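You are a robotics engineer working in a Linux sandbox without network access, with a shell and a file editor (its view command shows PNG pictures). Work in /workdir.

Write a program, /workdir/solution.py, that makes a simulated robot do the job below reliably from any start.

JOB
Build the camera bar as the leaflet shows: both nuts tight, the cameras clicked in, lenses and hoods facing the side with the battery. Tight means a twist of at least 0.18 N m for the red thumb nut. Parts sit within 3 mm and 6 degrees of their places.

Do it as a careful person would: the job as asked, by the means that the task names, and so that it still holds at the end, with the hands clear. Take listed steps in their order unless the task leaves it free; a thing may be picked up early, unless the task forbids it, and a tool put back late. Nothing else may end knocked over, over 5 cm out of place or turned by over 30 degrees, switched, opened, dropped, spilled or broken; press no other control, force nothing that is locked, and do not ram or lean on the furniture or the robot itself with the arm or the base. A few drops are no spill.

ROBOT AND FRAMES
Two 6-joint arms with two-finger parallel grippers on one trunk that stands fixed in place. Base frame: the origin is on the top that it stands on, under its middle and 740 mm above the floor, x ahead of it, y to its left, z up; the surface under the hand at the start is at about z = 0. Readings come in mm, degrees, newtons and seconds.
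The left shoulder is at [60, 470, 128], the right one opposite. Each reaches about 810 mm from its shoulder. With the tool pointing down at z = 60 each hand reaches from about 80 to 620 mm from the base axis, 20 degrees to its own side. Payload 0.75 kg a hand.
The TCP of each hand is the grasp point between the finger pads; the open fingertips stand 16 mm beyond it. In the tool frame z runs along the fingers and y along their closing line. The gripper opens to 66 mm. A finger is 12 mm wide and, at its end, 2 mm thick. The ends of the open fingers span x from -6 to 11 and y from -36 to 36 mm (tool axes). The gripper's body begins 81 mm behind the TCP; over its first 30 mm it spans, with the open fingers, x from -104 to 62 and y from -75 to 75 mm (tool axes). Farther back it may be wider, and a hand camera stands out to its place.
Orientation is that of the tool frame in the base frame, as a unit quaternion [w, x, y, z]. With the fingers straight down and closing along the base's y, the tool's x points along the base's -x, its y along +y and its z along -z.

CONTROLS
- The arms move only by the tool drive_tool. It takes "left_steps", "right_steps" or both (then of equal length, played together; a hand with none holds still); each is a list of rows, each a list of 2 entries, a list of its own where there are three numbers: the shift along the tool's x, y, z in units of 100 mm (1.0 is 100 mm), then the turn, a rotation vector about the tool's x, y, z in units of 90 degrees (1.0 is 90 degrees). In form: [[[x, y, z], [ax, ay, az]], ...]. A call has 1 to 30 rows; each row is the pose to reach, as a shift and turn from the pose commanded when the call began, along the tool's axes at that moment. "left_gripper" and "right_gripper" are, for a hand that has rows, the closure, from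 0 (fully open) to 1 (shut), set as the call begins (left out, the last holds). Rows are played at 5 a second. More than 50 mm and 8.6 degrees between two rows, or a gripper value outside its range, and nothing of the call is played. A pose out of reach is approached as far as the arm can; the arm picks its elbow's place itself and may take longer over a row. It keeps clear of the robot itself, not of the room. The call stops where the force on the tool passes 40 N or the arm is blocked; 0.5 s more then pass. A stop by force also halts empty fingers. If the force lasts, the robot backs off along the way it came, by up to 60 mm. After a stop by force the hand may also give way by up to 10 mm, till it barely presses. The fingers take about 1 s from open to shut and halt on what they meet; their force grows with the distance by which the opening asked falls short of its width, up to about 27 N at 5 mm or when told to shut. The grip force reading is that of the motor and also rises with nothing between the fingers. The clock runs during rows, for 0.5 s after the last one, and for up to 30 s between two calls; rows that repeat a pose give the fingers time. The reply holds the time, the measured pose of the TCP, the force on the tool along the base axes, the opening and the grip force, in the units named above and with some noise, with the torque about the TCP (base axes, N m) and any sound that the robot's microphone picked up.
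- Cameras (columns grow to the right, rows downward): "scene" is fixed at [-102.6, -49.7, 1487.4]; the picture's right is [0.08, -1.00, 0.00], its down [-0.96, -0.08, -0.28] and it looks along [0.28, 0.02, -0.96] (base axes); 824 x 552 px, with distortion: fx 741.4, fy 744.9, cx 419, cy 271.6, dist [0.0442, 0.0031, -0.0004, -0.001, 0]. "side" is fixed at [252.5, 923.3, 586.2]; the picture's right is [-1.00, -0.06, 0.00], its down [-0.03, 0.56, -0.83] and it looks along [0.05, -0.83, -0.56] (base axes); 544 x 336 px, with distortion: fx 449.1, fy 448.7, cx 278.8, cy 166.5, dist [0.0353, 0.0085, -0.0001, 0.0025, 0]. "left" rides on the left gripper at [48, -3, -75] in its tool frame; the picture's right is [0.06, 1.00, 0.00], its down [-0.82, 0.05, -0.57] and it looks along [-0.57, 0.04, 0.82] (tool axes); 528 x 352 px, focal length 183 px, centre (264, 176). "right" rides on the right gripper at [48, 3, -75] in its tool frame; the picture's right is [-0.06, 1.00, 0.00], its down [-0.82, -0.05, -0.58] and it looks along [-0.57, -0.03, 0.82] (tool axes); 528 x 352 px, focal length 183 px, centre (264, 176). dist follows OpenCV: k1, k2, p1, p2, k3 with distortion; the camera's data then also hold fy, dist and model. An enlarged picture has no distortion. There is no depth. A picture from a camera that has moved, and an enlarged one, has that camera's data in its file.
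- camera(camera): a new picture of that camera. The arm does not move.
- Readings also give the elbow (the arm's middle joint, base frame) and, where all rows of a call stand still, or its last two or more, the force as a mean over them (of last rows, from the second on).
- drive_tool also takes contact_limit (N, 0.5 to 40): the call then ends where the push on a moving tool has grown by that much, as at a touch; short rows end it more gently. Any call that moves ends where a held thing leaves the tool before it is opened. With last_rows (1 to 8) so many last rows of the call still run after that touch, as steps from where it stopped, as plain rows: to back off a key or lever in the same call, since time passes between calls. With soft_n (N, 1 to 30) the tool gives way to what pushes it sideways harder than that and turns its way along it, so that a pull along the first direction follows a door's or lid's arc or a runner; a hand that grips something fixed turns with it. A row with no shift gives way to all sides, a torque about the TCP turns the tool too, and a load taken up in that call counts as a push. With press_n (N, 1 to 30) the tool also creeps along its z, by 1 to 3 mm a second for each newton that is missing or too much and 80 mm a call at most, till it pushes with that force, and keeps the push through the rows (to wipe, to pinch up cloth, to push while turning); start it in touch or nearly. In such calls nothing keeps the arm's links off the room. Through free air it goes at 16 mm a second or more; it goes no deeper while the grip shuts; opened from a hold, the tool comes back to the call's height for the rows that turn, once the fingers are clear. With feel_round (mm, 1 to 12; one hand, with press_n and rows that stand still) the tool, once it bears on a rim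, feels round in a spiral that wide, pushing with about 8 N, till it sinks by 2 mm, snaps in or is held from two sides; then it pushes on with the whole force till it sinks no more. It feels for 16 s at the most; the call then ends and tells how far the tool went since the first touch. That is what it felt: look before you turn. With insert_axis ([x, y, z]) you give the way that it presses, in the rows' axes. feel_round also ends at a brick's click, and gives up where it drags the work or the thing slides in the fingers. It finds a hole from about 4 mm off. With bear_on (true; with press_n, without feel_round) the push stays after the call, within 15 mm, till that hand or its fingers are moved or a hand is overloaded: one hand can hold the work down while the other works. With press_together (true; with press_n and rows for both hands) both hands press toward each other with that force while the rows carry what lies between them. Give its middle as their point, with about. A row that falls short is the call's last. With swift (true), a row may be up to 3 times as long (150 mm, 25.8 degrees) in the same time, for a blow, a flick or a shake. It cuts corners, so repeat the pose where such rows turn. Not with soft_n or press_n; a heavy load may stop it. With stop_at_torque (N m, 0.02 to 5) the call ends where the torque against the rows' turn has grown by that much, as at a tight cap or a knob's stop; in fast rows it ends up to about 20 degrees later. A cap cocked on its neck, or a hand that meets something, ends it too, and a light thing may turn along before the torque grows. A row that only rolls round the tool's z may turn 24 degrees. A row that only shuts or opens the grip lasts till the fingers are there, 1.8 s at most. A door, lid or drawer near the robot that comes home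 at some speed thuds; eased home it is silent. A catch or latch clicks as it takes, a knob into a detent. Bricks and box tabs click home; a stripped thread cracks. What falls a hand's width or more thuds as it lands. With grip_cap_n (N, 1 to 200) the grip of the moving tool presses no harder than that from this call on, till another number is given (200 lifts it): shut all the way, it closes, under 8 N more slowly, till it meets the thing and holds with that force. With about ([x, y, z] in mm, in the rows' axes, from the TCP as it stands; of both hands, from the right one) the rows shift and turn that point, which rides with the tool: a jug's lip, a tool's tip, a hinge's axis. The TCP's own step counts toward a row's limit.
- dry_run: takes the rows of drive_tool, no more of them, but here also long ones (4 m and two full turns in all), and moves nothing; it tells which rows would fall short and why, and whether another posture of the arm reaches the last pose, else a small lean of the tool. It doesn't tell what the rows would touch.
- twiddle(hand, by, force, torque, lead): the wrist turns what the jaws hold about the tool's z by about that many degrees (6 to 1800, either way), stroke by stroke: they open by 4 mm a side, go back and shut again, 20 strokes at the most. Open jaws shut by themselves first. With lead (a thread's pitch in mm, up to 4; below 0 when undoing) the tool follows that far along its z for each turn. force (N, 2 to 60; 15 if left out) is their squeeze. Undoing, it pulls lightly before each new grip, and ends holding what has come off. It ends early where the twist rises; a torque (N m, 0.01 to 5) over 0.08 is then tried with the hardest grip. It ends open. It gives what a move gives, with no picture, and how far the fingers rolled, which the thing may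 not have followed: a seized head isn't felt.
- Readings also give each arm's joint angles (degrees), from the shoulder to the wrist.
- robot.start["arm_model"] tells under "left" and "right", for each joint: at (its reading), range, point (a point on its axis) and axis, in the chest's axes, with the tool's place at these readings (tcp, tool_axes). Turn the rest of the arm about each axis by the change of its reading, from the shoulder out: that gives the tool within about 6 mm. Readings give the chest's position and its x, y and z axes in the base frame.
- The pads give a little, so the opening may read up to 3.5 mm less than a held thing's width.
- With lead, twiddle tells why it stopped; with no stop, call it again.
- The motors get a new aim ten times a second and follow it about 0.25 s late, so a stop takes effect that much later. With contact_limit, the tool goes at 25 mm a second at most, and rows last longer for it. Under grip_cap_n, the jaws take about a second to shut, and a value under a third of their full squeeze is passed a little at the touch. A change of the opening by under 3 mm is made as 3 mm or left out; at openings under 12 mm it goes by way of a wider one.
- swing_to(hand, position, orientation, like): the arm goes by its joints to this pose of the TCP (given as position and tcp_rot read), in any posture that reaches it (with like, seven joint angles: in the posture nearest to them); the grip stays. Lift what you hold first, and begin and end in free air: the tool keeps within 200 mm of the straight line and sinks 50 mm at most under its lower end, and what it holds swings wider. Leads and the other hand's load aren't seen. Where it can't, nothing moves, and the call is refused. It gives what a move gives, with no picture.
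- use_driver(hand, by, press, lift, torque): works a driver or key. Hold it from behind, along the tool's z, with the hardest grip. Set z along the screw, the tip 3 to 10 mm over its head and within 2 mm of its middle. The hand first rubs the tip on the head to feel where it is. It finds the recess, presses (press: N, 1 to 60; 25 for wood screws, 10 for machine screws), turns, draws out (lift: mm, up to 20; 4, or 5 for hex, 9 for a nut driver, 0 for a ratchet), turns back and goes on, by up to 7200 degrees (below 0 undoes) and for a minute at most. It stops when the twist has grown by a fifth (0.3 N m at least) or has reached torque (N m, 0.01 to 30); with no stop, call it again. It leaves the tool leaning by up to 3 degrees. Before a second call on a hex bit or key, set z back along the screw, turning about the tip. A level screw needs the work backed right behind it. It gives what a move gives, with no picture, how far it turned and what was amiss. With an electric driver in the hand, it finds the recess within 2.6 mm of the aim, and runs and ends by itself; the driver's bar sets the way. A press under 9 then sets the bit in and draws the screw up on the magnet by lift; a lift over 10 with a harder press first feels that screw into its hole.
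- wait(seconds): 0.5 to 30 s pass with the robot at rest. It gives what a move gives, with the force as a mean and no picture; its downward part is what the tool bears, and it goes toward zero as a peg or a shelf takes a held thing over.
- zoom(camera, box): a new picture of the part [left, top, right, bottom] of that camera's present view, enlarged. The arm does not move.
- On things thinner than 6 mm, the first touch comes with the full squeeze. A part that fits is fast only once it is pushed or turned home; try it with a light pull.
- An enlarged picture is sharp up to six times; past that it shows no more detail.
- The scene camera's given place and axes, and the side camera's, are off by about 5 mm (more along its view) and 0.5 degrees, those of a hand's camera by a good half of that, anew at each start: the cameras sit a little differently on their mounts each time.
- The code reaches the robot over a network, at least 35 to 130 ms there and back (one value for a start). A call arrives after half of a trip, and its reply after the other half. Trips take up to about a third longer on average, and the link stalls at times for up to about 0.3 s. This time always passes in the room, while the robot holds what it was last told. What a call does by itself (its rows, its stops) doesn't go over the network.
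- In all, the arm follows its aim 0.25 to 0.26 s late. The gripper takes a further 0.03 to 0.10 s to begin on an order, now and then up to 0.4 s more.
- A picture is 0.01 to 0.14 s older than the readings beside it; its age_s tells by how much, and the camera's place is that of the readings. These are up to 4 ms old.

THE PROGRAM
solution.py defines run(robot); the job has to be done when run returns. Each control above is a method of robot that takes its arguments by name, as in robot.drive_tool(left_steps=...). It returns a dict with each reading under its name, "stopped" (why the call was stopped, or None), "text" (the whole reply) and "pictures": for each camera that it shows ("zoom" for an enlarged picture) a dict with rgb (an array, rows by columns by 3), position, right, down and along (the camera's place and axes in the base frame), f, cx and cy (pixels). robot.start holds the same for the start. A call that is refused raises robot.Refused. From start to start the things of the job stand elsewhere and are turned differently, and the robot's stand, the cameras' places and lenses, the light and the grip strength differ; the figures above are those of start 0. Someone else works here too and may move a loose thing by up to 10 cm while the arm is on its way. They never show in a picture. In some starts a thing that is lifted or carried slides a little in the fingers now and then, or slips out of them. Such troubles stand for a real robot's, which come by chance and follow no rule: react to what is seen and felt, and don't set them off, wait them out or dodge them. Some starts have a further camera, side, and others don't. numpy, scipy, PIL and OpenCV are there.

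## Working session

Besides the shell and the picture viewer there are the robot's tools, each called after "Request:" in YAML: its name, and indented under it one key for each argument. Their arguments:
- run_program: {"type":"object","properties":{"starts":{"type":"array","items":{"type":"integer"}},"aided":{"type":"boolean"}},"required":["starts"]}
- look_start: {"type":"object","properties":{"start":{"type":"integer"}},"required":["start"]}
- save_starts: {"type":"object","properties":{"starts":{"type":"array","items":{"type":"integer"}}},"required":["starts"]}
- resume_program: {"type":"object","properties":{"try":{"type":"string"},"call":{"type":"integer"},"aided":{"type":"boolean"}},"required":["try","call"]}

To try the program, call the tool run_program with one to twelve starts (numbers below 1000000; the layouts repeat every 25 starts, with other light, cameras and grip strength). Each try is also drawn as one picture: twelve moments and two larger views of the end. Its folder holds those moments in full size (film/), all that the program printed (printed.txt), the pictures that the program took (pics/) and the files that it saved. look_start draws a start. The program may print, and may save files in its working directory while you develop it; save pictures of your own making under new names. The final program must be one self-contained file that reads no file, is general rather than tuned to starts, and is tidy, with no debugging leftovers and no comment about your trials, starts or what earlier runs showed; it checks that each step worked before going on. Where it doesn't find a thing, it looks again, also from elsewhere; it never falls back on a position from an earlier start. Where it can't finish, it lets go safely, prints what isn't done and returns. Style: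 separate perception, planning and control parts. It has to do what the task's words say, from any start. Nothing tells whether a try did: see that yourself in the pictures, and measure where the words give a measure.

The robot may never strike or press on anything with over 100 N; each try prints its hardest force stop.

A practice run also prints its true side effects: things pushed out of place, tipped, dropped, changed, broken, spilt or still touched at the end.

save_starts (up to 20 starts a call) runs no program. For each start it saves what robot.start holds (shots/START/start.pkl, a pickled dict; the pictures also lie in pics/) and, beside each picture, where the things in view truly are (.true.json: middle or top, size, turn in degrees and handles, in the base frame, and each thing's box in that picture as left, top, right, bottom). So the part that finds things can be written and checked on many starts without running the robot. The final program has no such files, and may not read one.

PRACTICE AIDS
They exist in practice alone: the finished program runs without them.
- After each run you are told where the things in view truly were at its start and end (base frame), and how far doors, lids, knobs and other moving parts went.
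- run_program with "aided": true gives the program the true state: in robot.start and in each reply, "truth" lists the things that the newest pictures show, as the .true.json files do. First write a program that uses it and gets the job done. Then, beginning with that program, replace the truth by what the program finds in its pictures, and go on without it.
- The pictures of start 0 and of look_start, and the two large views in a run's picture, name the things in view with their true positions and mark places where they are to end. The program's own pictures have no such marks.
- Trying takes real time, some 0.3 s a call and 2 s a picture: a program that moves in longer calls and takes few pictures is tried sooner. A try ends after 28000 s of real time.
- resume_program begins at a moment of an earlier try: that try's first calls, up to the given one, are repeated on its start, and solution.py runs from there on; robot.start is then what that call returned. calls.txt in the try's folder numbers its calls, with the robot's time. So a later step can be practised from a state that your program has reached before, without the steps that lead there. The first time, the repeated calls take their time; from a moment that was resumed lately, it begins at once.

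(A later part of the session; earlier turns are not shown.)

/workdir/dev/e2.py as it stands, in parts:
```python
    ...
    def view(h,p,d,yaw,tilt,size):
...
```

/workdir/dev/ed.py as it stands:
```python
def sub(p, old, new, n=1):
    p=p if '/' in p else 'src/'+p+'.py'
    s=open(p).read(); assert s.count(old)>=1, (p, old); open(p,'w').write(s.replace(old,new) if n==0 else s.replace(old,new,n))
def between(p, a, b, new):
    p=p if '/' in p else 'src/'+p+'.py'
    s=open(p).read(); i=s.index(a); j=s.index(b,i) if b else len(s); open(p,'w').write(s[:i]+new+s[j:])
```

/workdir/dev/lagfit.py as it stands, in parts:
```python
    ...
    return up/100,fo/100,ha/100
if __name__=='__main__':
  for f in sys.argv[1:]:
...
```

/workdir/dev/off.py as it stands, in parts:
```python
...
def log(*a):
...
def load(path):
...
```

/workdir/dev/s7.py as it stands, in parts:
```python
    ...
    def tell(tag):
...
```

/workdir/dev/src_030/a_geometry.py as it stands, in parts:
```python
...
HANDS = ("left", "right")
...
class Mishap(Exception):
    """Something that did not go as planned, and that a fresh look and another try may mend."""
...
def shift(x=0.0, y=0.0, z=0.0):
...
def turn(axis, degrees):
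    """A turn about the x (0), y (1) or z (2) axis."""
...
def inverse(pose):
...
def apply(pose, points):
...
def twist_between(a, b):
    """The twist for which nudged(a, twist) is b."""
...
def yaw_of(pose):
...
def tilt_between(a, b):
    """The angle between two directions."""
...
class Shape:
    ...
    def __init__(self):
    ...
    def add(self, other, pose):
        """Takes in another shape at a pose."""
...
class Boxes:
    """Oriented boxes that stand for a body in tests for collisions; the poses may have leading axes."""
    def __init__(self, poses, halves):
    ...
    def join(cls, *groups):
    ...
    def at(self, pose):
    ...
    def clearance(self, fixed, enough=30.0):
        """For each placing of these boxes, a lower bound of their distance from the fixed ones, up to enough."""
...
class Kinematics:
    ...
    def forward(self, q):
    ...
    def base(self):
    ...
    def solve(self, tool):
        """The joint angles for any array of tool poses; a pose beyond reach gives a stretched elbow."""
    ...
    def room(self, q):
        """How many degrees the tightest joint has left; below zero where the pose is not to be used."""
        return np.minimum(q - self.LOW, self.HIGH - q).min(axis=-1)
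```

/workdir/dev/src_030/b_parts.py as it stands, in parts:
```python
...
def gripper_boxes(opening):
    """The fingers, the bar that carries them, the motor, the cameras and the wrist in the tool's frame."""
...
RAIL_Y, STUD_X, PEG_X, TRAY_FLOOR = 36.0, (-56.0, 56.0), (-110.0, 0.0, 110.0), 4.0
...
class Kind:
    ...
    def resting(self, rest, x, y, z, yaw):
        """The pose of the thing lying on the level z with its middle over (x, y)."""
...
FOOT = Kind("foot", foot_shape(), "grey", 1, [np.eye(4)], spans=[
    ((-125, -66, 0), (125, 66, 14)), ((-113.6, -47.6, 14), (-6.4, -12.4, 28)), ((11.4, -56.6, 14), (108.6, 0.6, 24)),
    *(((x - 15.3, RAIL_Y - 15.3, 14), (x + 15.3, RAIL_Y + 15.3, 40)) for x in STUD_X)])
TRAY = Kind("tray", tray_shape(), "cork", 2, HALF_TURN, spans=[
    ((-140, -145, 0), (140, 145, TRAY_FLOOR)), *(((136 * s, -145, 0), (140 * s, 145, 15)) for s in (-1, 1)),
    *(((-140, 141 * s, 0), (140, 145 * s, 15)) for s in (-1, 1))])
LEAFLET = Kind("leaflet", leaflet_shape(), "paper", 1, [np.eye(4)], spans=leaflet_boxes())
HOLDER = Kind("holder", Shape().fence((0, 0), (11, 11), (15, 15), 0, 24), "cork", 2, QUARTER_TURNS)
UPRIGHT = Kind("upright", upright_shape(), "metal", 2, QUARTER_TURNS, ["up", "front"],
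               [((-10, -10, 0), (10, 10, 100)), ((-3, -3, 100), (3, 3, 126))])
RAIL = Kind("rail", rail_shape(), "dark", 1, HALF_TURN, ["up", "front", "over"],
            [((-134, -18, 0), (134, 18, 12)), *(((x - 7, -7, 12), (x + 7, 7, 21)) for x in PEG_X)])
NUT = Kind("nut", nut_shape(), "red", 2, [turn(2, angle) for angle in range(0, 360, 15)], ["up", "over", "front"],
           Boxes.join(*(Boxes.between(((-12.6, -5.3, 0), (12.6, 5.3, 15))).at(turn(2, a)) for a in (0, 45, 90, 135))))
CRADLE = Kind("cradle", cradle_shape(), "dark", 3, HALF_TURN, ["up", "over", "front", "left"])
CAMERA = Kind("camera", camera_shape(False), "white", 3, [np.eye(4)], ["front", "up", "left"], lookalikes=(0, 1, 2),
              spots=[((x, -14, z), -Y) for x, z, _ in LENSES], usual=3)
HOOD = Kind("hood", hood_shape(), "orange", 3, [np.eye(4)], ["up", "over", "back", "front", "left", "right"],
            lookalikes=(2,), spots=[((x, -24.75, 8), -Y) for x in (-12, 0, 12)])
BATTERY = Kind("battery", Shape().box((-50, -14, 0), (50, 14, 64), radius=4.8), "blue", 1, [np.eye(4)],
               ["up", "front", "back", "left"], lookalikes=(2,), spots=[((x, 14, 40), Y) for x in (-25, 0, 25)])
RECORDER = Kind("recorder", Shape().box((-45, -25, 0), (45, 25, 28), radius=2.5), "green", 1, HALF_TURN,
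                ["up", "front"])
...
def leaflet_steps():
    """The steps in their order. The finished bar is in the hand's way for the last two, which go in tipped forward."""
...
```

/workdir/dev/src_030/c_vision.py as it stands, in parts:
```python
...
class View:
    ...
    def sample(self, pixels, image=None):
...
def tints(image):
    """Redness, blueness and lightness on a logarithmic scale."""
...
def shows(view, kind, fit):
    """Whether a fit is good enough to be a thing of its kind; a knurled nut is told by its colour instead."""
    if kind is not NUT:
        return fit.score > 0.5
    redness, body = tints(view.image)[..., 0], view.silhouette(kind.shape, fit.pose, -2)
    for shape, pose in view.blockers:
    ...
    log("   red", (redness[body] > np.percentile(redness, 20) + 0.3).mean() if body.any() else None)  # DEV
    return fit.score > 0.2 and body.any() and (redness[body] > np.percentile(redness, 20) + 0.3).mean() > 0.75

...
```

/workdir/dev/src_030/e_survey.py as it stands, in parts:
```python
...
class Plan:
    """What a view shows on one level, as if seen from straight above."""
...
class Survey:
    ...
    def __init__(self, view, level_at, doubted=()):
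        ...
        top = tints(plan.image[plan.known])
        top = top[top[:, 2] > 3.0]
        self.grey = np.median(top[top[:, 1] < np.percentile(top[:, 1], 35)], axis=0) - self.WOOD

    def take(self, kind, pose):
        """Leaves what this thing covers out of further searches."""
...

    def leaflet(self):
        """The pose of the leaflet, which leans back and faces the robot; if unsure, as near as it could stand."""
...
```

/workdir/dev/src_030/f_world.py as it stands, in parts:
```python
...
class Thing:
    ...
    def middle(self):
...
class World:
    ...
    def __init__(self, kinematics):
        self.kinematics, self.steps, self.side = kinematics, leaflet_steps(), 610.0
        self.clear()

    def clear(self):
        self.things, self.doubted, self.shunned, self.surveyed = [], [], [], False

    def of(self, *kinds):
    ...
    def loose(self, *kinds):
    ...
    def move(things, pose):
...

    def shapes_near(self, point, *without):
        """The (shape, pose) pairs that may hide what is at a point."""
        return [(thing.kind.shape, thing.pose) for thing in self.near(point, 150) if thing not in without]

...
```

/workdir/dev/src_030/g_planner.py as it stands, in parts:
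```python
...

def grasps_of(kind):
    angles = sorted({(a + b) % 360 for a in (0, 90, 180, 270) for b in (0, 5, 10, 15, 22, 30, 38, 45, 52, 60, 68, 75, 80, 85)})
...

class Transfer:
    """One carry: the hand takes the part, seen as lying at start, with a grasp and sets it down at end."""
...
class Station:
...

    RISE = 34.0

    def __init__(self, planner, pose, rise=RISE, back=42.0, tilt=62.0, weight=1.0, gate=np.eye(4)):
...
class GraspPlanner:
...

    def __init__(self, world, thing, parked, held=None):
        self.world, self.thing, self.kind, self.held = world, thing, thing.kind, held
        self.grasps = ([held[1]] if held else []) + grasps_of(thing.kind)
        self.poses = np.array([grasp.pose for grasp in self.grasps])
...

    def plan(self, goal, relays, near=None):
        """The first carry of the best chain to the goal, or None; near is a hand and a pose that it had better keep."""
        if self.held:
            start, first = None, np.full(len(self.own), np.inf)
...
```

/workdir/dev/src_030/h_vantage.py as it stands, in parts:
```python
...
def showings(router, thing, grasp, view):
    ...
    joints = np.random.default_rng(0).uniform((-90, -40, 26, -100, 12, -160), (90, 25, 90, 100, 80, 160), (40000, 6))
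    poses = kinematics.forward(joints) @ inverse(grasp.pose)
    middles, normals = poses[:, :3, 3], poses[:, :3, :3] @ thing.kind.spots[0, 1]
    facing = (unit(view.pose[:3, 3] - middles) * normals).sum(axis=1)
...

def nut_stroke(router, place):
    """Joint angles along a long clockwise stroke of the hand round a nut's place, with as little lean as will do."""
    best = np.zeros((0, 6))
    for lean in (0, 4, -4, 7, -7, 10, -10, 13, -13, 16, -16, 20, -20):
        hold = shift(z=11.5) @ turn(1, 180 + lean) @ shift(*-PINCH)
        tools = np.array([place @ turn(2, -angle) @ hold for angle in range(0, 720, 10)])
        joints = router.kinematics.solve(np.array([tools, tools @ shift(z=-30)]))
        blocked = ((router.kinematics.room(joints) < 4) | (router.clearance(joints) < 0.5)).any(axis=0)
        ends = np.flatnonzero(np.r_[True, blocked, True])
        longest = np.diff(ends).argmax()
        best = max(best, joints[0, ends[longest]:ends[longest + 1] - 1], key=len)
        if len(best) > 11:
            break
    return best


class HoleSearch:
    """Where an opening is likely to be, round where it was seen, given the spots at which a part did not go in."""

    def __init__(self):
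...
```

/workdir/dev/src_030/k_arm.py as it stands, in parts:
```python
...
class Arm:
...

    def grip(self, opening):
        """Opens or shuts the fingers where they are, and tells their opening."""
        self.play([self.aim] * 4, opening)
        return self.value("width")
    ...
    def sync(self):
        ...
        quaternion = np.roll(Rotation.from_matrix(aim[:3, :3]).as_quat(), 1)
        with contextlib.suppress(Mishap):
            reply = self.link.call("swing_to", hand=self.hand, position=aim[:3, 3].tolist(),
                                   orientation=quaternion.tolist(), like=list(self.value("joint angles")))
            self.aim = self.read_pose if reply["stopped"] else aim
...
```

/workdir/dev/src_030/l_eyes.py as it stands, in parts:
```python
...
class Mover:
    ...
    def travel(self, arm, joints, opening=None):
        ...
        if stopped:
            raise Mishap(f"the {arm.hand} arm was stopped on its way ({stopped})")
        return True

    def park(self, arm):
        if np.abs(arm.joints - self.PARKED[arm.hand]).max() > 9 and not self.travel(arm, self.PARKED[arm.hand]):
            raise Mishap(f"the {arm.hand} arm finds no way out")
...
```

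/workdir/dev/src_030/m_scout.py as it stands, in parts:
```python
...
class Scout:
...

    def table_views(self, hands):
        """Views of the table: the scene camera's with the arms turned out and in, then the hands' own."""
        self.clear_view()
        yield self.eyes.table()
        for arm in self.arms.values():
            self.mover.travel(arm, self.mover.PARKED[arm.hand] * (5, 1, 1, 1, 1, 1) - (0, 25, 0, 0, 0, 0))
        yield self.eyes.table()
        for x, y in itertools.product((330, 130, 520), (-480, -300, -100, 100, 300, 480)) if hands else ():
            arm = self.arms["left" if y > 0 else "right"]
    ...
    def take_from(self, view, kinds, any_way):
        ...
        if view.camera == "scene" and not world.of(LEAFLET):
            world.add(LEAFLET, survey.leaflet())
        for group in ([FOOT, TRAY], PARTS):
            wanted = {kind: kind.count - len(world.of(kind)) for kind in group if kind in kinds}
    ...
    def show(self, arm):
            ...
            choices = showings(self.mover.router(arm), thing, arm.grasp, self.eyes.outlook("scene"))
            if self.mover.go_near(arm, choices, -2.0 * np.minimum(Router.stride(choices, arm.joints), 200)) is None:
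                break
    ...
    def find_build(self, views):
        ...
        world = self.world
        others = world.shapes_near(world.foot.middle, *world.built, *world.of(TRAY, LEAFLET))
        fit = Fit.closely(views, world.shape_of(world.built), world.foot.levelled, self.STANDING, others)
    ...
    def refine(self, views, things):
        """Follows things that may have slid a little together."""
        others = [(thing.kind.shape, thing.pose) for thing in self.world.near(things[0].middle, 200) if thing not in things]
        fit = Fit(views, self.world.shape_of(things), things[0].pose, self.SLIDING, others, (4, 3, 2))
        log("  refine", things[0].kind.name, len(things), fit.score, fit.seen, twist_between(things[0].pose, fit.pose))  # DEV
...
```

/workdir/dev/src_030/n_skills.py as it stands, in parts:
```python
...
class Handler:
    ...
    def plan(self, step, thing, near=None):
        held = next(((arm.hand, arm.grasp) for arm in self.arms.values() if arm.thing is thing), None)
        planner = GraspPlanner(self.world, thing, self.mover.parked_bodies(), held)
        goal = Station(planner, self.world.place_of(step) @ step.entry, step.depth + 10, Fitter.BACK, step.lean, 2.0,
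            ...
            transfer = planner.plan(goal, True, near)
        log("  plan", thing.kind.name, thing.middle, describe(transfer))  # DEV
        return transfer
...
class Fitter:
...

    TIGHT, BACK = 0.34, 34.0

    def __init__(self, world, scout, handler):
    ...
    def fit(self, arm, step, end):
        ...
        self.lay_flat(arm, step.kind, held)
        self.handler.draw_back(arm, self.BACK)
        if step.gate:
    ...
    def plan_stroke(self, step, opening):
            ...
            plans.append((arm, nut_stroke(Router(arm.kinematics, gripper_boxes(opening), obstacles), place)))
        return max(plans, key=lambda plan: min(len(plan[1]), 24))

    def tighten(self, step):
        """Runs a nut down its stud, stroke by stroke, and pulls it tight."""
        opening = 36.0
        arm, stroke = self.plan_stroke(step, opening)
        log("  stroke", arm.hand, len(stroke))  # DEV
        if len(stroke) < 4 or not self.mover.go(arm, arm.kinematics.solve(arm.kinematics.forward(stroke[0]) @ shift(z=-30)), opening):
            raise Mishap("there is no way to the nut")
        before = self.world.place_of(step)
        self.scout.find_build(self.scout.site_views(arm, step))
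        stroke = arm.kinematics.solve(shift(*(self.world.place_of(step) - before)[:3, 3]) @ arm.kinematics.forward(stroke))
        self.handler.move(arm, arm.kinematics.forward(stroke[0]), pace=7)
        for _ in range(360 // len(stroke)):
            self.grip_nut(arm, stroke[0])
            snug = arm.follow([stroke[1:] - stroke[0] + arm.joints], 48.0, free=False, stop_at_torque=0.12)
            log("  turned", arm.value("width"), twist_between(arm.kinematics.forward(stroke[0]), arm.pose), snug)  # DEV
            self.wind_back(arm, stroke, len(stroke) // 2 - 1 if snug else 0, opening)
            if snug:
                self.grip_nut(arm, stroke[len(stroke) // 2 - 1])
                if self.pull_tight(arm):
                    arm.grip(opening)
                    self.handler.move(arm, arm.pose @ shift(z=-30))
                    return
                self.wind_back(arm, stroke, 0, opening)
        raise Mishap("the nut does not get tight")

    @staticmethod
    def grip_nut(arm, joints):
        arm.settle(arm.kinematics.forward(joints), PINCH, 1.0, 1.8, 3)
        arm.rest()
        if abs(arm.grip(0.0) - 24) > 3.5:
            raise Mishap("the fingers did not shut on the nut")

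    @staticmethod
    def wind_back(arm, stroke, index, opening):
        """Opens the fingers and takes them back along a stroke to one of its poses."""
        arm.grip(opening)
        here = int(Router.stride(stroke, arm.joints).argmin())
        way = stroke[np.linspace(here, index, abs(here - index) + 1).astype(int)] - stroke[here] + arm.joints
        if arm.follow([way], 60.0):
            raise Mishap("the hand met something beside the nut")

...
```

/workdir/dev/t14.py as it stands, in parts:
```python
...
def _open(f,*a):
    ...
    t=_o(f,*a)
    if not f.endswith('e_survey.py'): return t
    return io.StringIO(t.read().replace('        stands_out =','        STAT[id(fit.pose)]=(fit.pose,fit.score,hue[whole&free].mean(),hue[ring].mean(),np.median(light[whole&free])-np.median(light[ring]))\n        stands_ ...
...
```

```bash
cd /workdir; export OMP_NUM_THREADS=1; cat > /tmp/e1.py <<'E'
exec(open('dev/ed.py').read())
sub('a_geometry','''        """How many degrees the tightest joint has left; below zero where the pose is not to be used."""
        return np.minimum(q - self.LOW, self.HIGH - q).min(axis=-1)''','''        """How many degrees are left to a joint's limit, or till the wrist is over the waist; not below zero in use."""
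        upper, fore = np.radians(q[..., 1]), np.radians(q[..., 1] + q[..., 2])
        out = self.UPPER_ARM[0] * np.cos(upper) + self.UPPER_ARM[2] * np.sin(upper) + self.FOREARM * np.sin(fore)
        return np.minimum(np.minimum(q - self.LOW, self.HIGH - q).min(axis=-1), (out - 70) / 4)''')
sub('h_vantage','''    poses = kinematics.forward(joints) @ inverse(grasp.pose)
    middles''','''    joints = joints[kinematics.room(joints) > 3]
    poses = kinematics.forward(joints) @ inverse(grasp.pose)
    middles''')
between('h_vantage','def nut_stroke','class HoleSearch','''def nut_stroke(router, place):
    """Joint angles along the longest clockwise roll of the hand round a nut's place, with the least lean that will do."""
    kinematics, best = router.kinematics, np.zeros((0, 6))
    away = place[:2, 3] - kinematics.shoulder[:2, 3]
    facing = shift(*place[:3, 3]) @ turn(2, np.degrees(np.arctan2(away[1], away[0])))
    for lean in range(0, 21, 2):
        tool = facing @ shift(z=11.5 + lean / 12) @ turn(1, 180 - lean) @ shift(*-PINCH)
        joints = np.repeat(kinematics.solve(np.array([tool, tool @ shift(z=-30)]))[:, None], 33, axis=1)
        joints[..., 5] = np.linspace(-160, 160, 33)
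        blocked = ((kinematics.room(joints) < 4) | (router.clearance(joints) < 0.5)).any(axis=0)
        ends = np.flatnonzero(np.r_[True, blocked, True])
        longest = np.diff(ends).argmax()
        best = max(best, joints[0, ends[longest]:ends[longest + 1] - 1], key=len)
        if len(best) > 17:
            break
    return best


''')
sub('k_arm','''orientation=quaternion.tolist(), like=list(self.value("joint angles")))''','''orientation=quaternion.tolist(), like=posture.tolist())''')
sub('k_arm','''        with contextlib.suppress(Mishap):
            reply = self.link.call("swing_to"''','''        posture = np.insert(self.nominal.solve(aim) * self.nominal.senses, 2, 0.0)
        with contextlib.suppress(Mishap):
            reply = self.link.call("swing_to"''')
sub('k_arm','''    def grip(self, opening):
        """Opens or shuts the fingers where they are, and tells their opening."""
        self.play([self.aim] * 4, opening)''','''    def grip(self, opening, force=200.0):
        """Opens or shuts the fingers where they are, with no more than that force, and tells their opening."""
        self.play([self.aim] * 4, opening, grip_cap_n=force)''')
sub('l_eyes','''            raise Mishap(f"the {arm.hand} arm was stopped on its way ({stopped})")
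''','''            raise Mishap(f"the {arm.hand} arm was stopped on its way ({stopped})")
        if np.abs(arm.joints - joints).max() > 8:
            arm.synced = False
            raise Mishap(f"the {arm.hand} arm has not arrived")
''')
between('m_scout','    def table_views','        for x, y in itertools','''    def table_views(self, hands):
        """Views of the table: two of the scene camera's with the arms drawn up, then the hands' own."""
        self.clear_view()
        yield self.eyes.table()
        yield self.eyes.table()
''')
sub('m_scout','''            world.add(LEAFLET, survey.leaflet())
''','''            world.side = max(world.side, survey.right_edge())
            world.add(LEAFLET, survey.leaflet())
''')
sub('m_scout','''*world.built, *world.of(TRAY, LEAFLET))''','''*world.built, *world.of(TRAY, LEAFLET), within=280)''')
sub('m_scout','''        others = [(thing.kind.shape, thing.pose) for thing in self.world.near(things[0].middle, 200) if thing not in things]
''','''        others = self.world.shapes_near(things[0].middle, *things, within=230)
''')
sub('m_scout','''            if self.mover.go_near(arm, choices, -2.0 * np.minimum(Router.stride(choices, arm.joints), 200)) is None:''','''            heights, strides = arm.kinematics.forward(choices)[:, 2, 3], Router.stride(choices, arm.joints)
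            if self.mover.go_near(arm, choices, 2.0 * heights - 2.0 * np.minimum(strides, 200)) is None:''')
sub('f_world','''def shapes_near(self, point, *without):''','''def shapes_near(self, point, *without, within=150):''')
sub('f_world','''self.near(point, 150) if''','''self.near(point, within) if''')
sub('f_world','''self.kinematics, self.steps, self.side = kinematics, leaflet_steps(), 610.0
        self.clear()''','''self.kinematics, self.steps = kinematics, leaflet_steps()
        self.clear()''')
sub('f_world','''        self.things, self.doubted, self.shunned, self.surveyed = [], [], [], False
''','''        self.things, self.doubted, self.shunned, self.surveyed, self.side = [], [], [], False, 580.0
''')
sub('e_survey','''        top = top[top[:, 2] > 3.0]
''','''        top = top[top[:, 2] > 3.0]
        if len(top) < 50:
            raise Mishap("the table is not in view")
''')
sub('e_survey','''    def leaflet(self):''','''    def right_edge(self):
        """How far to the right the wooden top reaches at least, up to the wall; zero if the view does not tell."""
        plan = Plan(self.view, 4.0, 0.0)
        seen = plan.known & (self.view.sample(plan.pixels, self.free) > 0.9)
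        wood = seen & (np.linalg.norm((tints(plan.image) - self.grey - self.WOOD)[..., :2], axis=-1) < 0.17)
        first = wood.argmax(axis=1)
        rows = np.flatnonzero(wood.any(axis=1) & seen[np.arange(len(first)), np.maximum(first - 3, 0)])
        return -np.percentile(plan.points[rows, first[rows], 1], 75) if len(rows) > 25 else 0.0

    def leaflet(self):''')
sub('c_vision','''    """Whether a fit is good enough to be a thing of its kind; a knurled nut is told by its colour instead."""
    if kind is not NUT:
        return fit.score > 0.5
''','''    """Whether a fit is good enough to be a thing of its kind; a knurled nut may be told by its colour instead."""
    if kind is not NUT or fit.score > 0.62:
        return fit.score > 0.5
''')
sub('c_vision','''+ 0.3).mean() > 0.75''','''+ 0.3).mean() > 0.7''')
between('g_planner','def grasps_of','class Transfer','''def grasps_of(kind, shallow=False):
    """The grasps all round a kind; shallow ones take it by the fingertips, where its neighbours leave little room."""
    angles = sorted({a + b for a in (0, 90, 180, 270) for b in (0, 5, 10, 15, 22, 30, 38, 45, 52, 60, 68, 75, 80, 85)})
    grasps = []
    for order, (axis, width, points) in enumerate(GRIPS[kind]):
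        for (rank, point), angle, flip in itertools.product(enumerate(points), angles, (0, 180)):
            pose = shift(*point) @ turn(2, 0 if axis else 90) @ turn(1, angle) @ turn(2, flip) @ shift(*-PINCH)
            for back in (0, 5, 10) if shallow else (0,):
                if not back or (np.abs(apply(pose, (0, 0, 11 - back)) - kind.middle) < kind.size / 2).all():
                    grasps.append(Grasp(pose @ shift(z=-back), width, 0.4 * order + 0.25 * rank + 0.4 * back))
    return grasps


''')
sub('g_planner','''    def __init__(self, world, thing, parked, held=None):''','''    def __init__(self, world, thing, parked, held=None, shallow=False):''')
sub('g_planner','''grasps_of(thing.kind)''','''grasps_of(thing.kind, shallow)''')
between('n_skills','        planner = GraspPlanner(self.world','        log("  plan"','''        transfer = None
        for shallow in (False, True):
            if transfer is None:
                planner = GraspPlanner(self.world, thing, self.mover.parked_bodies(), held, shallow)
                transfer = planner.plan_step(step, near)
''')
sub('g_planner','''    def plan(self, goal, relays, near=None):
        """The first carry of the best chain to the goal, or None; near is a hand and a pose that it had better keep."""
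''','''    def plan_step(self, step, near=None):
        """The first carry of the best chain to a step's place, or None; near is a hand and a pose that it had better keep."""
        goal = Station(self, self.world.place_of(step) @ step.entry, step.depth + 10, Station.CLEAR, step.lean, 2.0,
                       self.world.gate_of(step))
        transfer = self.plan(goal, False, near)
        return transfer if transfer and transfer.cost <= 5 else self.plan(goal, True, near)

    def plan(self, goal, relays, near=None):
''')
sub('g_planner','''    RISE = 34.0
''','''    RISE, CLEAR = 34.0, 34.0
''')
sub('n_skills','''    TIGHT, BACK = 0.34, 34.0
''','''    TIGHT, TIGHT_ENOUGH = 0.34, 0.27
''')
sub('n_skills','self.handler.draw_back(arm, self.BACK)','self.handler.draw_back(arm, Station.CLEAR)')
between('n_skills','        return max(plans, key=lambda plan: min(len','    def tighten','''        return max(plans, key=lambda plan: min(len(plan[1]), 24))

''')
between('n_skills','    def tighten',None,'''    def tighten(self, step):
        """Runs a nut down its stud, stroke by stroke, and pulls it tight; a leaning hand runs it with a lighter grip."""
        opening = 36.0
        arm, stroke = self.plan_stroke(step, opening)
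        log("  stroke", arm.hand, len(stroke), stroke[0] if len(stroke) else None)  # DEV
        if len(stroke) < 4 or not self.mover.go(
                arm, arm.kinematics.solve(arm.kinematics.forward(stroke[0]) @ shift(z=-30)), opening):
            raise Mishap("there is no way to the nut")
        before = self.world.place_of(step)
        self.scout.find_build(self.scout.site_views(arm, step))
        tools = shift(*(self.world.place_of(step) - before)[:3, 3]) @ arm.kinematics.forward(stroke)
        stroke, force = arm.kinematics.solve(tools), 200.0 if tilt_between(tools[0, :3, 2], -Z) < 5 else 13.0
        square = int(np.abs(stroke[:-3, 5] + 10).argmin())
        self.handler.move(arm, tools[0], pace=7)
        for _ in range(400 // len(stroke)):
            self.grip_nut(arm, stroke[0], force)
            snug = arm.follow([stroke[1:] - stroke[0] + arm.joints], 48.0, free=False, stop_at_torque=0.12)
            log("  turned", arm.value("width"), twist_between(tools[0] @ shift(*PINCH), arm.pose @ shift(*PINCH)), snug)  # DEV
            self.wind_back(arm, stroke[square if snug else 0, 5], opening)
            if snug:
                self.grip_nut(arm, stroke[square])
                if self.pull_tight(arm):
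                    arm.grip(opening)
                    self.handler.move(arm, arm.pose @ shift(z=-30))
                    return
                self.wind_back(arm, stroke[0, 5], opening)
        raise Mishap("the nut does not get tight")

    @staticmethod
    def grip_nut(arm, joints, force=200.0):
        arm.settle(arm.kinematics.forward(joints), PINCH, 1.0, 1.8, 3)
        arm.rest()
        if abs(arm.grip(0.0, force) - 24.5) > 4:
            raise Mishap("the fingers did not shut on the nut")

    @staticmethod
    def wind_back(arm, roll, opening):
        """Opens the fingers and rolls them back to an angle of the last joint."""
        arm.grip(opening)
        arm.sync()
        if arm.follow([np.r_[arm.joints[:5], roll]], 60.0):
            raise Mishap("the hand met something beside the nut")

    def pull_tight(self, arm):
        """Rolls the hand on in small steps, till the twist is ample or the fingers slip; tells whether it was enough."""
        twists = [0.0]
        while len(twists) < 11 and np.mean(twists[-2:]) < self.TIGHT:
            arm.play([arm.aim @ turn(2, 3)] * 3)
            twists.append(-arm.pose[:3, 2] @ arm.value("ft_torque"))
        log("  twists", np.array(twists))  # DEV
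        return np.mean(twists[-2:]) > self.TIGHT or np.convolve(twists, np.ones(3) / 3).max() > self.TIGHT_ENOUGH
''')
E
python3 /tmp/e1.py; cat > /tmp/t3.py <<'E'
exec(open('/workdir/dev/off.py').read())
for k in range(13):
    st=pickle.load(open(f'/workdir/shots/{k}/start.pkl','rb'))
    class R: start=st
    job=Job(R)
    v=job.scout.eyes.outlook('scene')
    print(k, round(Survey(v,job.world.level_at).right_edge()), end='; ')
E
python3 /tmp/t3.py; python3 - <<'E'
import json,glob
d=json.load(open(glob.glob('/workdir/shots/2/pics/*scene*.true.json')[0]))
for t in d['things']: print({k:v for k,v in t.items() if k!='box'})
E
```

```text
0 596; 1 297; 2 644; 3 208; 4 648; 5 640; 6 92; 7 580; 8 152; 9 148; 10 0; 11 628; 12 584; {'name': 'camera bar foot', 'centre': [356.0, -27.0, 20.0], 'size': [250.0, 132.0, 40.0], 'yaw': -86.0, 'tilt': 0, 'foot_top_z': [0.0, 40.0]}
{'name': 'upright', 'centre': [390.0, 365.0, 67.0], 'size': [20.0, 20.0, 126.0], 'yaw': -90.0, 'tilt': 0, 'foot_top_z': [4.0, 130.0]}
{'name': 'upright', 'centre': [390.0, 300.0, 67.0], 'size': [20.0, 20.0, 126.0], 'yaw': -90.0, 'tilt': 0, 'foot_top_z': [4.0, 130.0]}
{'name': 'camera rail', 'centre': [462.0, 265.0, 15.0], 'size': [268.0, 36.0, 21.0], 'yaw': -90.0, 'tilt': 0, 'foot_top_z': [4.0, 25.0]}
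{'name': 'camera cradle', 'centre': [220.0, -47.0, 10.0], 'size': [59.0, 35.0, 20.0], 'yaw': 176.0, 'tilt': 0, 'foot_top_z': [0.0, 20.0]}
{'name': 'sun hood', 'centre': [259.0, -357.0, 18.0], 'size': [59.0, 50.0, 27.0], 'yaw': -102.0, 'tilt': 0, 'foot_top_z': [4.0, 31.0]}
{'name': 'camera cradle', 'centre': [268.0, -583.0, 10.0], 'size': [59.0, 35.0, 20.0], 'yaw': 21.0, 'tilt': 0, 'foot_top_z': [0.0, 20.0]}
{'name': 'sun hood', 'centre': [339.0, -347.0, 18.0], 'size': [59.0, 50.0, 27.0], 'yaw': 88.0, 'tilt': 0, 'foot_top_z': [4.0, 31.0]}
{'name': 'camera cradle', 'centre': [425.0, -250.0, 14.0], 'size': [59.0, 35.0, 20.0], 'yaw': 96.0, 'tilt': 0, 'foot_top_z': [4.0, 24.0]}
{'name': 'sun hood', 'centre': [432.0, -441.0, 18.0], 'size': [59.0, 50.0, 27.0], 'yaw': -69.0, 'tilt': 0, 'foot_top_z': [4.0, 31.0]}
{'name': 'bar battery', 'centre': [273.0, 296.0, 36.0], 'size': [28.0, 100.0, 64.0], 'yaw': 129.0, 'tilt': 0, 'foot_top_z': [4.0, 68.0]}
{'name': 'green recorder', 'centre': [311.0, 176.0, 18.0], 'size': [90.0, 50.0, 28.0], 'yaw': -50.0, 'tilt': 0, 'foot_top_z': [4.0, 32.0]}
{'name': 'red thumb nut', 'centre': [390.0, 225.0, 12.0], 'size': [26.0, 26.0, 15.0], 'yaw': -90.0, 'tilt': 0, 'foot_top_z': [4.0, 19.0]}
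{'name': 'red thumb nut', 'centre': [169.0, 304.0, 8.0], 'size': [26.0, 26.0, 15.0], 'yaw': 71.0, 'tilt': 0, 'foot_top_z': [0.0, 15.0]}
{'name': 'bar camera', 'centre': [109.0, -27.0, 14.0], 'size': [52.0, 28.0, 62.0], 'yaw': -149.0, 'tilt': 90, 'foot_top_z': [0.0, 28.0]}
{'name': 'bar camera', 'centre': [404.0, -543.0, 14.0], 'size': [52.0, 28.0, 62.0], 'yaw': 111.0, 'tilt': 90, 'foot_top_z': [0.0, 28.0]}
```

```bash
cd /workdir; export OMP_NUM_THREADS=1; python3 - <<'E'
exec(open('dev/ed.py').read())
sub('e_survey','''        rows = np.flatnonzero(wood.any(axis=1) & seen[np.arange(len(first)), np.maximum(first - 3, 0)])
        return -np.percentile(plan.points[rows, first[rows], 1], 75) if len(rows) > 25 else 0.0''','''        edges = -plan.points[0, first, 1]
        edges = edges[wood.any(axis=1) & seen[np.arange(len(first)), np.maximum(first - 3, 0)] & (edges > 550)]
        return np.percentile(edges, 25) if len(edges) > 25 else 0.0''')
E
python3 /tmp/t3.py; python3 - <<'E'
import json,glob,collections
print()
for k in range(13):
    T={}
    for f in glob.glob(f'/workdir/shots/{k}/pics/*.true.json'):
        for t in json.load(open(f))['things']: T[(t['name'],tuple(t['centre']))]=t
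    c=collections.Counter(n for n,_ in T)
    foot=[t for t in T.values() if 'foot' in t['name']][0]
    print(k,len(T),foot['centre'][:2],foot['yaw'],[(t['name'].split()[-1][:3],int(t['centre'][0]),int(t['centre'][1]),t['tilt']) for t in T.values() if t['foot_top_z'][0]<1 and 'foot' not in t['name']])
print(c)
E
```

```text
0 596; 1 0; 2 644; 3 0; 4 648; 5 640; 6 0; 7 580; 8 588; 9 584; 10 0; 11 628; 12 584; 
0 16 [366.0, -39.0] 3.0 [('cra', 155, -170, 0), ('cra', 178, 39, 0), ('rec', 54, 295, 0), ('cam', 580, -296, 90), ('cam', 187, -322, 90)]
1 16 [280.0, 21.0] -88.0 [('hoo', 408, 0, 0), ('cra', 54, -187, 0), ('cra', 491, -317, 0), ('bat', 362, 540, 0), ('nut', 155, 262, 0), ('cam', 595, -303, 90)]
2 16 [356.0, -27.0] -86.0 [('cra', 220, -47, 0), ('cra', 268, -583, 0), ('nut', 169, 304, 0), ('cam', 109, -27, 90), ('cam', 404, -543, 90)]
3 16 [316.0, -76.0] -172.0 [('cra', 126, 46, 0), ('hoo', 163, -299, 0), ('cra', 73, -250, 0), ('nut', 214, 452, 0), ('cam', 560, -419, 90)]
4 16 [291.0, -58.0] -157.0 [('cra', 391, -574, 0), ('cra', 534, -306, 0), ('cra', 201, -566, 0), ('rec', 182, 108, 0), ('nut', 467, 63, 0), ('cam', 491, -555, 90)]
5 16 [321.0, -50.0] -93.0 [('cra', 186, -323, 0), ('hoo', 183, -107, 0), ('cra', 71, -199, 0), ('cra', 396, -550, 0), ('nut', 440, -132, 0)]
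6 16 [289.0, 34.0] -19.0 [('cra', 87, -180, 0), ('cra', 66, -280, 0), ('bat', 133, 305, 0), ('cam', 370, -114, 90)]
7 16 [335.0, 10.0] -90.0 [('cra', 56, -250, 0), ('cra', 550, -298, 0), ('hoo', 669, -272, 0), ('bat', 135, 43, 0), ('nut', 441, 113, 0), ('cam', 452, 17, 90), ('cam', 390, -526, 90)]
8 16 [309.0, -8.0] 177.0 [('cra', 119, -143, 0), ('bat', 318, 536, 0), ('nut', 131, 57, 0), ('cam', 423, -516, 90)]
9 16 [243.0, 49.0] -173.0 [('hoo', 220, -524, 0), ('hoo', 111, -291, 0), ('nut', 326, 519, 0), ('cam', 537, -347, 90), ('cam', 516, -257, 90)]
10 16 [313.0, -44.0] -89.0 [('cra', 448, -158, 0), ('hoo', 147, -34, 0), ('cra', 534, -422, 0), ('cra', 50, -163, 0), ('bat', 596, 244, 0), ('nut', 457, 4, 0)]
11 16 [333.0, -44.0] -94.0 [('cra', 284, -573, 0), ('cra', 188, -360, 0), ('cra', 450, -547, 0), ('bat', 555, 356, 0), ('rec', 454, -119, 0)]
12 16 [335.0, 10.0] -90.0 [('cra', 190, -305, 0), ('hoo', 191, 10, 0), ('cra', 165, -170, 0), ('hoo', 385, -486, 0), ('rec', 78, 122, 0), ('nut', 592, 314, 0), ('cam', 462, -24, 90)]
Counter({'camera cradle': 3, 'sun hood': 3, 'upright': 2, 'red thumb nut': 2, 'bar camera': 2, 'camera bar foot': 1, 'camera rail': 1, 'bar battery': 1, 'green recorder': 1})
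```

```bash
cd /workdir; export OMP_NUM_THREADS=1; cat > dev/plansim.py <<'E'
exec(open('/workdir/dev/off.py').read())
import time
VERBOSE=False
KN={'camera bar foot':FOOT,'upright':UPRIGHT,'camera rail':RAIL,'camera cradle':CRADLE,'sun hood':HOOD,'bar battery':BATTERY,'green recorder':RECORDER,'red thumb nut':NUT,'bar camera':CAMERA}
def make(seed):
    rng=np.random.default_rng(seed); k=seed%13
    st=pickle.load(open(f'/workdir/shots/{k}/start.pkl','rb'))
    class R: start=st
    job=Job(R); w=job.world; w.surveyed=True; job.mover.margins=dict.fromkeys(HANDS,0.0)
    T={}
    for f in glob.glob(f'/workdir/shots/{k}/pics/*.true.json'):
        for t in json.load(open(f))['things']: T[(t['name'],tuple(t['centre']))]=t
    T=list(T.values()); wide=k in (2,3,4,5,10,11); w.side=635 if wide else 585
    ft=[t for t in T if 'foot' in t['name']][0]
    up=[t for t in T if t['name']=='upright']; yl=np.mean([t['centre'][1] for t in up])-66
    w.add(TRAY,shift(358,yl)); w.add(TRAY,shift(365,yl-607)); w.add(LEAFLET,shift(520 if not wide else 560,rng.uniform(-40,40)))
    def free(kind,pose,c): 
        fixed=Boxes.join(w.obstacles()[1:],*(a.base() for a in w.kinematics.values()))
        fixed=fixed[fixed.poses[:,2,3]+fixed.halves[:,2]>TRAY_FLOOR+1]
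        return kind.boxes.at(pose).clearance(fixed)>c
    pose=shift(*ft['centre'][:2])@turn(2,ft['yaw'])
    while seed>=13:
        pose=shift(rng.uniform(240,370),rng.uniform(-80,50))@turn(2,90*rng.integers(4)+rng.uniform(-1,1)*rng.choice([4,23]))
        if free(FOOT,pose,4): break
    w.add(FOOT,pose); later=[]
    def rest(kind):
        if kind is not CAMERA: return 'up'
        return rng.choice(['front','front','up'])
    def put(kind,x,y,yaw,r):
        p=kind.resting(r,x,y,w.level_at((x,y,0)),yaw)
        if kind is CAMERA and r=='front' and rng.random()<0.5: p=p@kind.lookalikes[3]
        return p
    for t in T:
        kind=KN[t['name']]
        if kind is FOOT: continue
        if seed>=13 and t['foot_top_z'][0]<1: later.append(kind); continue
        p=put(kind,*t['centre'][:2],t['yaw'],'front' if t['tilt']>45 else 'up')
        w.add(kind,p)
        if kind is UPRIGHT: w.add(HOLDER,p)
    for kind in later+[CAMERA]*(3-later.count(CAMERA)-len(w.of(CAMERA))):
        while True:
            x,y=rng.uniform(45,670),rng.uniform(-w.side+50,60) if kind in (CRADLE,CAMERA,HOOD) else rng.uniform(-130,545)
            p=put(kind,x,y,rng.uniform(0,360),rest(kind))
            d=min(np.hypot(x-60,y-s) for s in (470,-470))
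            if free(kind,p,5) and 150<d<650: w.add(kind,p); break
    return job
def simulate(seed):
    job=make(seed); w=job.world; h=job.handler; t0=time.time(); out=[]; 
    P=job.mover.parked_bodies()
    for step in w.steps:
        n=0
        try: thing,tr=h.choose(step)
        except Mishap as m:
            out.append('FAIL %s %s'%(step.kind.name,[(t.middle.round().tolist(),t.pose[2,:3].round().tolist()) for t in w.loose(step.kind)]))
            pickle.dump(0,open('/dev/null','wb')); 
            if STOP: return job,step
            thing=w.loose(step.kind)[0]; tr=None
        while tr:
            k=w.kinematics[tr.hand]; obs=Boxes.join(w.obstacles(),P[tr.hand]); tool=tr.start@tr.grasp.pose
            if Router(k,gripper_boxes(tr.grasp.opening),obs).route(job.mover.PARKED[tr.hand],k.solve(tool@shift(z=-42))) is None: out.append('NOWAY to '+step.kind.name)
            obs=Boxes.join(w.obstacles(thing),P[tr.hand])
            end=(w.gate_of(step)@shift(z=step.depth+10) if tr.last else shift(z=34))@tr.end@tr.grasp.pose
            if Router(k,Boxes.join(gripper_boxes(tr.grasp.width),thing.kind.boxes.at(inverse(tr.grasp.pose))),obs).route(k.solve(shift(z=34)@tool),k.solve(end)) is None: out.append('NOWAY with '+step.kind.name)
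            if tr.grasp.cost>=2: out.append('shallow '+step.kind.name)
            thing.pose=tr.end
            if tr.last: break
            n+=1; tr=h.plan(step,thing)
            if tr is None or n>5: out.append('FAIL after relay '+step.kind.name); break
        thing.pose=w.place_of(step); step.thing=thing; step.fast=True
        if step.kind is NUT:
            arm,stroke=job.fitter.plan_stroke(step,36.0)
            out.append('n%d/%d'%(len(stroke),tilt_between(arm.kinematics.forward(stroke[0])[:3,2],-Z) if len(stroke) else -1))
        if n: out.append('%s%d'%(step.kind.name[:3],n))
    print(seed,w.foot.pose[:2,3].round(),round(yaw_of(w.foot.pose)),' '.join(out),'%.0fs'%(time.time()-t0),flush=True)
STOP=False
if __name__=='__main__' and len(sys.argv)>2:
    for s in range(int(sys.argv[1]),int(sys.argv[2])): simulate(s)
E
(timeout 560 python3 dev/plansim.py 0 13 > /tmp/p1.txt 2>&1 &) ; timeout 560 python3 dev/plansim.py 13 26 > /tmp/p2.txt 2>&1; cat /tmp/p1.txt /tmp/p2.txt
```

```text
0 [366. -39.] 3 n33/0 n33/11 cra1 shallow camera cam1 NOWAY with recorder rec1 bat1 36s
1 [280.  21.] -88 n33/0 n33/5 cam1 NOWAY with camera cam1 cam2 hoo1 shallow hood hoo1 44s
2 [356. -27.] -86 n33/1 n33/0 nut1 cra1 cam1 cam1 hoo1 rec1 bat1 32s
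3 [316. -76.] -172 rai1 n33/0 nut1 n33/0 nut1 NOWAY with camera cam1 NOWAY with camera cam1 51s
4 [291. -58.] -157 rai1 n33/0 nut1 n33/0 nut1 cam1 cam1 shallow hood 38s
5 [321. -50.] -93 n33/1 n33/0 cam1 19s
6 [289.  34.] -19 n33/0 n33/0 cra1 cra1 cra1 cam1 cam2 shallow camera cam1 hoo1 shallow hood NOWAY with recorder rec1 63s
7 [335.  10.] -90 n33/0 n33/0 cam2 FAIL camera [([390.0, -526.0, 14.0], [0.0, 1.0, 0.0])] hoo1 hoo1 33s
8 [309.  -8.] 177 n33/0 n33/0 cam1 cam1 cam1 27s
9 [243.  49.] -173 n33/0 n33/0 cam1 cam2 FAIL hood [([220.0, -524.0, 14.0], [0.0, 0.0, 1.0])] 33s
10 [313. -44.] -89 n33/0 n33/0 cam1 cam1 cam1 bat1 26s
11 [333. -44.] -94 n33/4 n33/0 nut1 cam1 shallow camera cam1 NOWAY with hood hoo1 NOWAY with recorder shallow recorder rec1 NOWAY with battery 51s
12 [335.  10.] -90 n33/0 n33/0 cam2 FAIL camera [([462.0, -24.0, 14.0], [0.0, -1.0, 0.0])] 24s
13 [351.  25.] -93 n33/0 n33/0 cra1 cam1 cam1 NOWAY with hood hoo1 33s
14 [287.  11.] 97 n33/1 n33/0 cra1 cam1 NOWAY with hood shallow hood hoo1 NOWAY with battery bat1 49s
15 [346. -35.] 1 n33/0 n33/7 cra1 cam1 NOWAY with camera cam1 hoo1 NOWAY with recorder rec1 NOWAY with battery bat1 47s
16 [296. -68.] -179 rai1 n33/0 n33/0 cam1 cam1 37s
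17 [261.  -7.] -92 n33/0 n33/9 cam1 NOWAY with camera cam1 FAIL camera [([201.0, -581.0, 14.0], [0.0, -1.0, 0.0])] NOWAY with hood hoo1 shallow hood 38s
18 [333. -43.] 94 n33/0 n33/0 FAIL recorder [([290.0, 150.0, 18.0], [0.0, 0.0, 1.0])] bat1 27s
19 [333.  22.] 81 n33/0 n33/0 cra1 cam1 shallow hood hoo1 42s
20 [298.   3.] 88 n33/3 n33/0 cam1 NOWAY with hood hoo1 bat1 45s
21 [319.  12.] 91 n33/4 n33/0 cra1 cam1 cam1 FAIL camera [([218.0, -527.0, 14.0], [0.0, 1.0, 0.0])] NOWAY with hood hoo1 bat1 43s
22 [312.  -1.] 180 n33/11 n33/0 cam1 FAIL hood [([617.0, -303.0, 14.0], [0.0, 0.0, 1.0])] 15s
23 [323. -63.] -179 rai1 n33/0 nut1 n33/0 cra1 cam1 cam1 41s
24 [293.  -5.] 3 n33/0 n33/0 cam1 shallow camera cam2 rec1 bat1 44s
25 [240. -52.] 176 n33/0 n33/0 cam1 cam1 cam2 hoo1 38s
```

```bash
cd /workdir; export OMP_NUM_THREADS=1; cat > /tmp/t4.py <<'E'
import sys; args=sys.argv[1:]; sys.argv=sys.argv[:1]
exec(open('/workdir/dev/plansim.py').read())
STOP=True
import collections
for seed in map(int,args):
    r=simulate(seed)
    if r is None: continue
    job,step=r; w=job.world
    th=w.loose(step.kind)[0]
    pl=GraspPlanner(w,th,job.mover.parked_bodies(),None,True)
    st=Station(pl,th.pose); before=np.isfinite(st.costs).copy(); st.check()
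    print('==',seed,th.kind.name,th.middle.round(),round(yaw_of(th.pose)),'foot',w.foot.pose[:2,3].round(),round(yaw_of(w.foot.pose)),'start',before.sum(axis=(1,2)),np.isfinite(st.costs).sum(axis=(1,2)),'side',w.side)
    if np.isfinite(st.costs).any():
        ok=np.argwhere(np.isfinite(st.costs)); print('   feasible:',sorted({(int(h),pl.grasps[g].width,int(tilt_between(st.tools[s,g][:3,2],-Z))) for h,s,g in ok})); continue
    names=['table','mast','mast','wall','front']+[t.kind.name for t in w.things if t is not th for _ in t.kind.boxes.halves]
    obs=w.obstacles(th); res=[]
    for h,s,g in np.argwhere(before)[::2]:
        tool=st.tools[s,g]; gr=pl.grasps[g]; k=w.kinematics[HANDS[h]]
        keys=np.array([tool,tool@shift(z=-42),shift(z=34)@tool])
        body=k.body(k.solve(keys),gripper_boxes(gr.opening)); worst={}
        for j,n in enumerate(names):
            c=body.clearance(obs[j:j+1])
            if c.min()<1 and c.min()<worst.get(n,(9,))[0]: worst[n]=(round(float(c.min()),1),int(c.argmin()))
        c=Router(k,gripper_boxes(gr.opening),obs[:1]).clearance(k.solve(keys)).min()
        if c<1: worst['base/table']=(round(float(c),1),0)
        res.append((min([v[0] for v in worst.values()]+[9]),int(h),gr.width,gr.cost,tool[:3,2].round(2).tolist(),worst))
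    for r in sorted(res,key=lambda r:-r[0])[:4]: print('  ',r)
E
(python3 /tmp/t4.py 7 9 12 17 > /tmp/p1.txt 2>&1 &) ; python3 /tmp/t4.py 18 21 22 > /tmp/p2.txt 2>&1; sleep 45; cat /tmp/p1.txt /tmp/p2.txt
```

```text
== 7 camera [ 390. -526.   14.] 88 foot [335.  10.] -90 start [  0 135] [0 0] side 585
   (-15.7, 1, 52.0, 2.5, [0.5, -0.02, -0.87], {'wall': (-15.7, 0)})
   (-15.7, 1, 52.0, 4.5, [0.5, -0.02, -0.87], {'wall': (-15.7, 0)})
   (-15.8, 1, 52.0, 0.5, [0.5, -0.02, -0.87], {'wall': (-15.8, 2)})
   (-16.0, 1, 52.0, 4.25, [0.5, -0.02, -0.87], {'wall': (-16.0, 0)})
== 9 hood [ 220. -524.   14.] 99 foot [243.  49.] -173 start [ 0 96] [0 0] side 585
   (-6.9, 1, 58.8, 4.0, [-0.7, -0.11, -0.71], {'wall': (-6.9, 0)})
   (-6.9, 1, 58.8, 4.25, [-0.7, -0.11, -0.71], {'wall': (-6.9, 0)})
   (-7.6, 1, 58.8, 2.0, [-0.78, -0.12, -0.62], {'table': (-7.6, 0), 'wall': (-6.1, 0), 'base/table': (-7.6, 0)})
   (-8.1, 1, 58.8, 0.0, [-0.7, -0.11, -0.71], {'wall': (-8.1, 0)})
== 12 camera [462. -24.  14.] -102 foot [335.  10.] -90 start [114 148] [0 0] side 585
   (-2.7, 1, 52.0, 0.0, [0.17, -0.04, -0.98], {'rail': (-0.2, 1), 'cradle': (-2.7, 1), 'camera': (-0.1, 0)})
   (-10.1, 1, 52.0, 4.5, [0.09, -0.02, -1.0], {'rail': (-6.0, 0), 'cradle': (-9.4, 2), 'camera': (-10.1, 1)})
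   (-12.3, 1, 52.0, 0.5, [0.09, -0.02, -1.0], {'rail': (-4.8, 2), 'cradle': (-12.3, 1), 'camera': (-9.2, 1)})
   (-13.5, 1, 52.0, 0.25, [0.17, -0.04, -0.98], {'rail': (-5.0, 2), 'cradle': (-13.5, 1), 'camera': (-9.4, 0)})
== 17 camera [ 201. -581.   14.] -74 foot [261.  -7.] -92 start [  0 223] [0 0] side 635.750867590574
   (-2.0, 1, 52.0, 4.0, [-0.68, -0.19, -0.71], {'wall': (-2.0, 2)})
   (-3.3, 1, 52.0, 2.0, [-0.68, -0.19, -0.71], {'wall': (-3.3, 2)})
   (-3.9, 1, 52.0, 0.0, [-0.68, -0.19, -0.71], {'wall': (-3.9, 0)})
   (-4.6, 1, 52.0, 4.0, [-0.59, -0.17, -0.79], {'wall': (-4.6, 2)})
== 18 recorder [290. 150.  18.] -145 foot [333. -43.] 94 start [620 168] [172   0] side 635
   feasible: [(0, 50.0, 9), (0, 50.0, 10), (0, 50.0, 14), (0, 50.0, 15), (0, 50.0, 21), (0, 50.0, 22), (0, 50.0, 29), (0, 50.0, 30), (0, 50.0, 37), (0, 50.0, 38), (0, 50.0, 44), (0, 50.0, 45), (0, 50.0, 52), (0, 50.0, 59), (0, 50.0, 60)]
== 21 camera [ 218. -527.   14.] 69 foot [319.  12.] 91 start [ 0 99] [0 0] side 585
   (-13.7, 1, 52.0, 4.5, [0.08, -0.03, -1.0], {'wall': (-13.7, 2)})
   (-16.5, 1, 52.0, 2.5, [-0.0, -0.0, -1.0], {'wall': (-16.5, 1)})
   (-17.8, 1, 52.0, 2.25, [0.08, -0.03, -1.0], {'wall': (-17.8, 2)})
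   (-18.7, 1, 52.0, 4.0, [0.16, -0.06, -0.98], {'wall': (-18.7, 0)})
== 22 hood [ 617. -303.   14.] 67 foot [312.  -1.] 180 start [  0 120] [0 0] side 585
   (-0.9, 1, 58.8, 2.0, [-0.0, 0.0, -1.0], {'leaflet': (-0.9, 1)})
   (-0.9, 1, 58.8, 2.25, [-0.0, 0.0, -1.0], {'leaflet': (-0.9, 2)})
   (-1.7, 1, 58.8, 0.0, [-0.0, 0.0, -1.0], {'leaflet': (-1.7, 1)})
   (-1.7, 1, 58.8, 4.0, [-0.0, 0.0, -1.0], {'leaflet': (-1.7, 2)})
```

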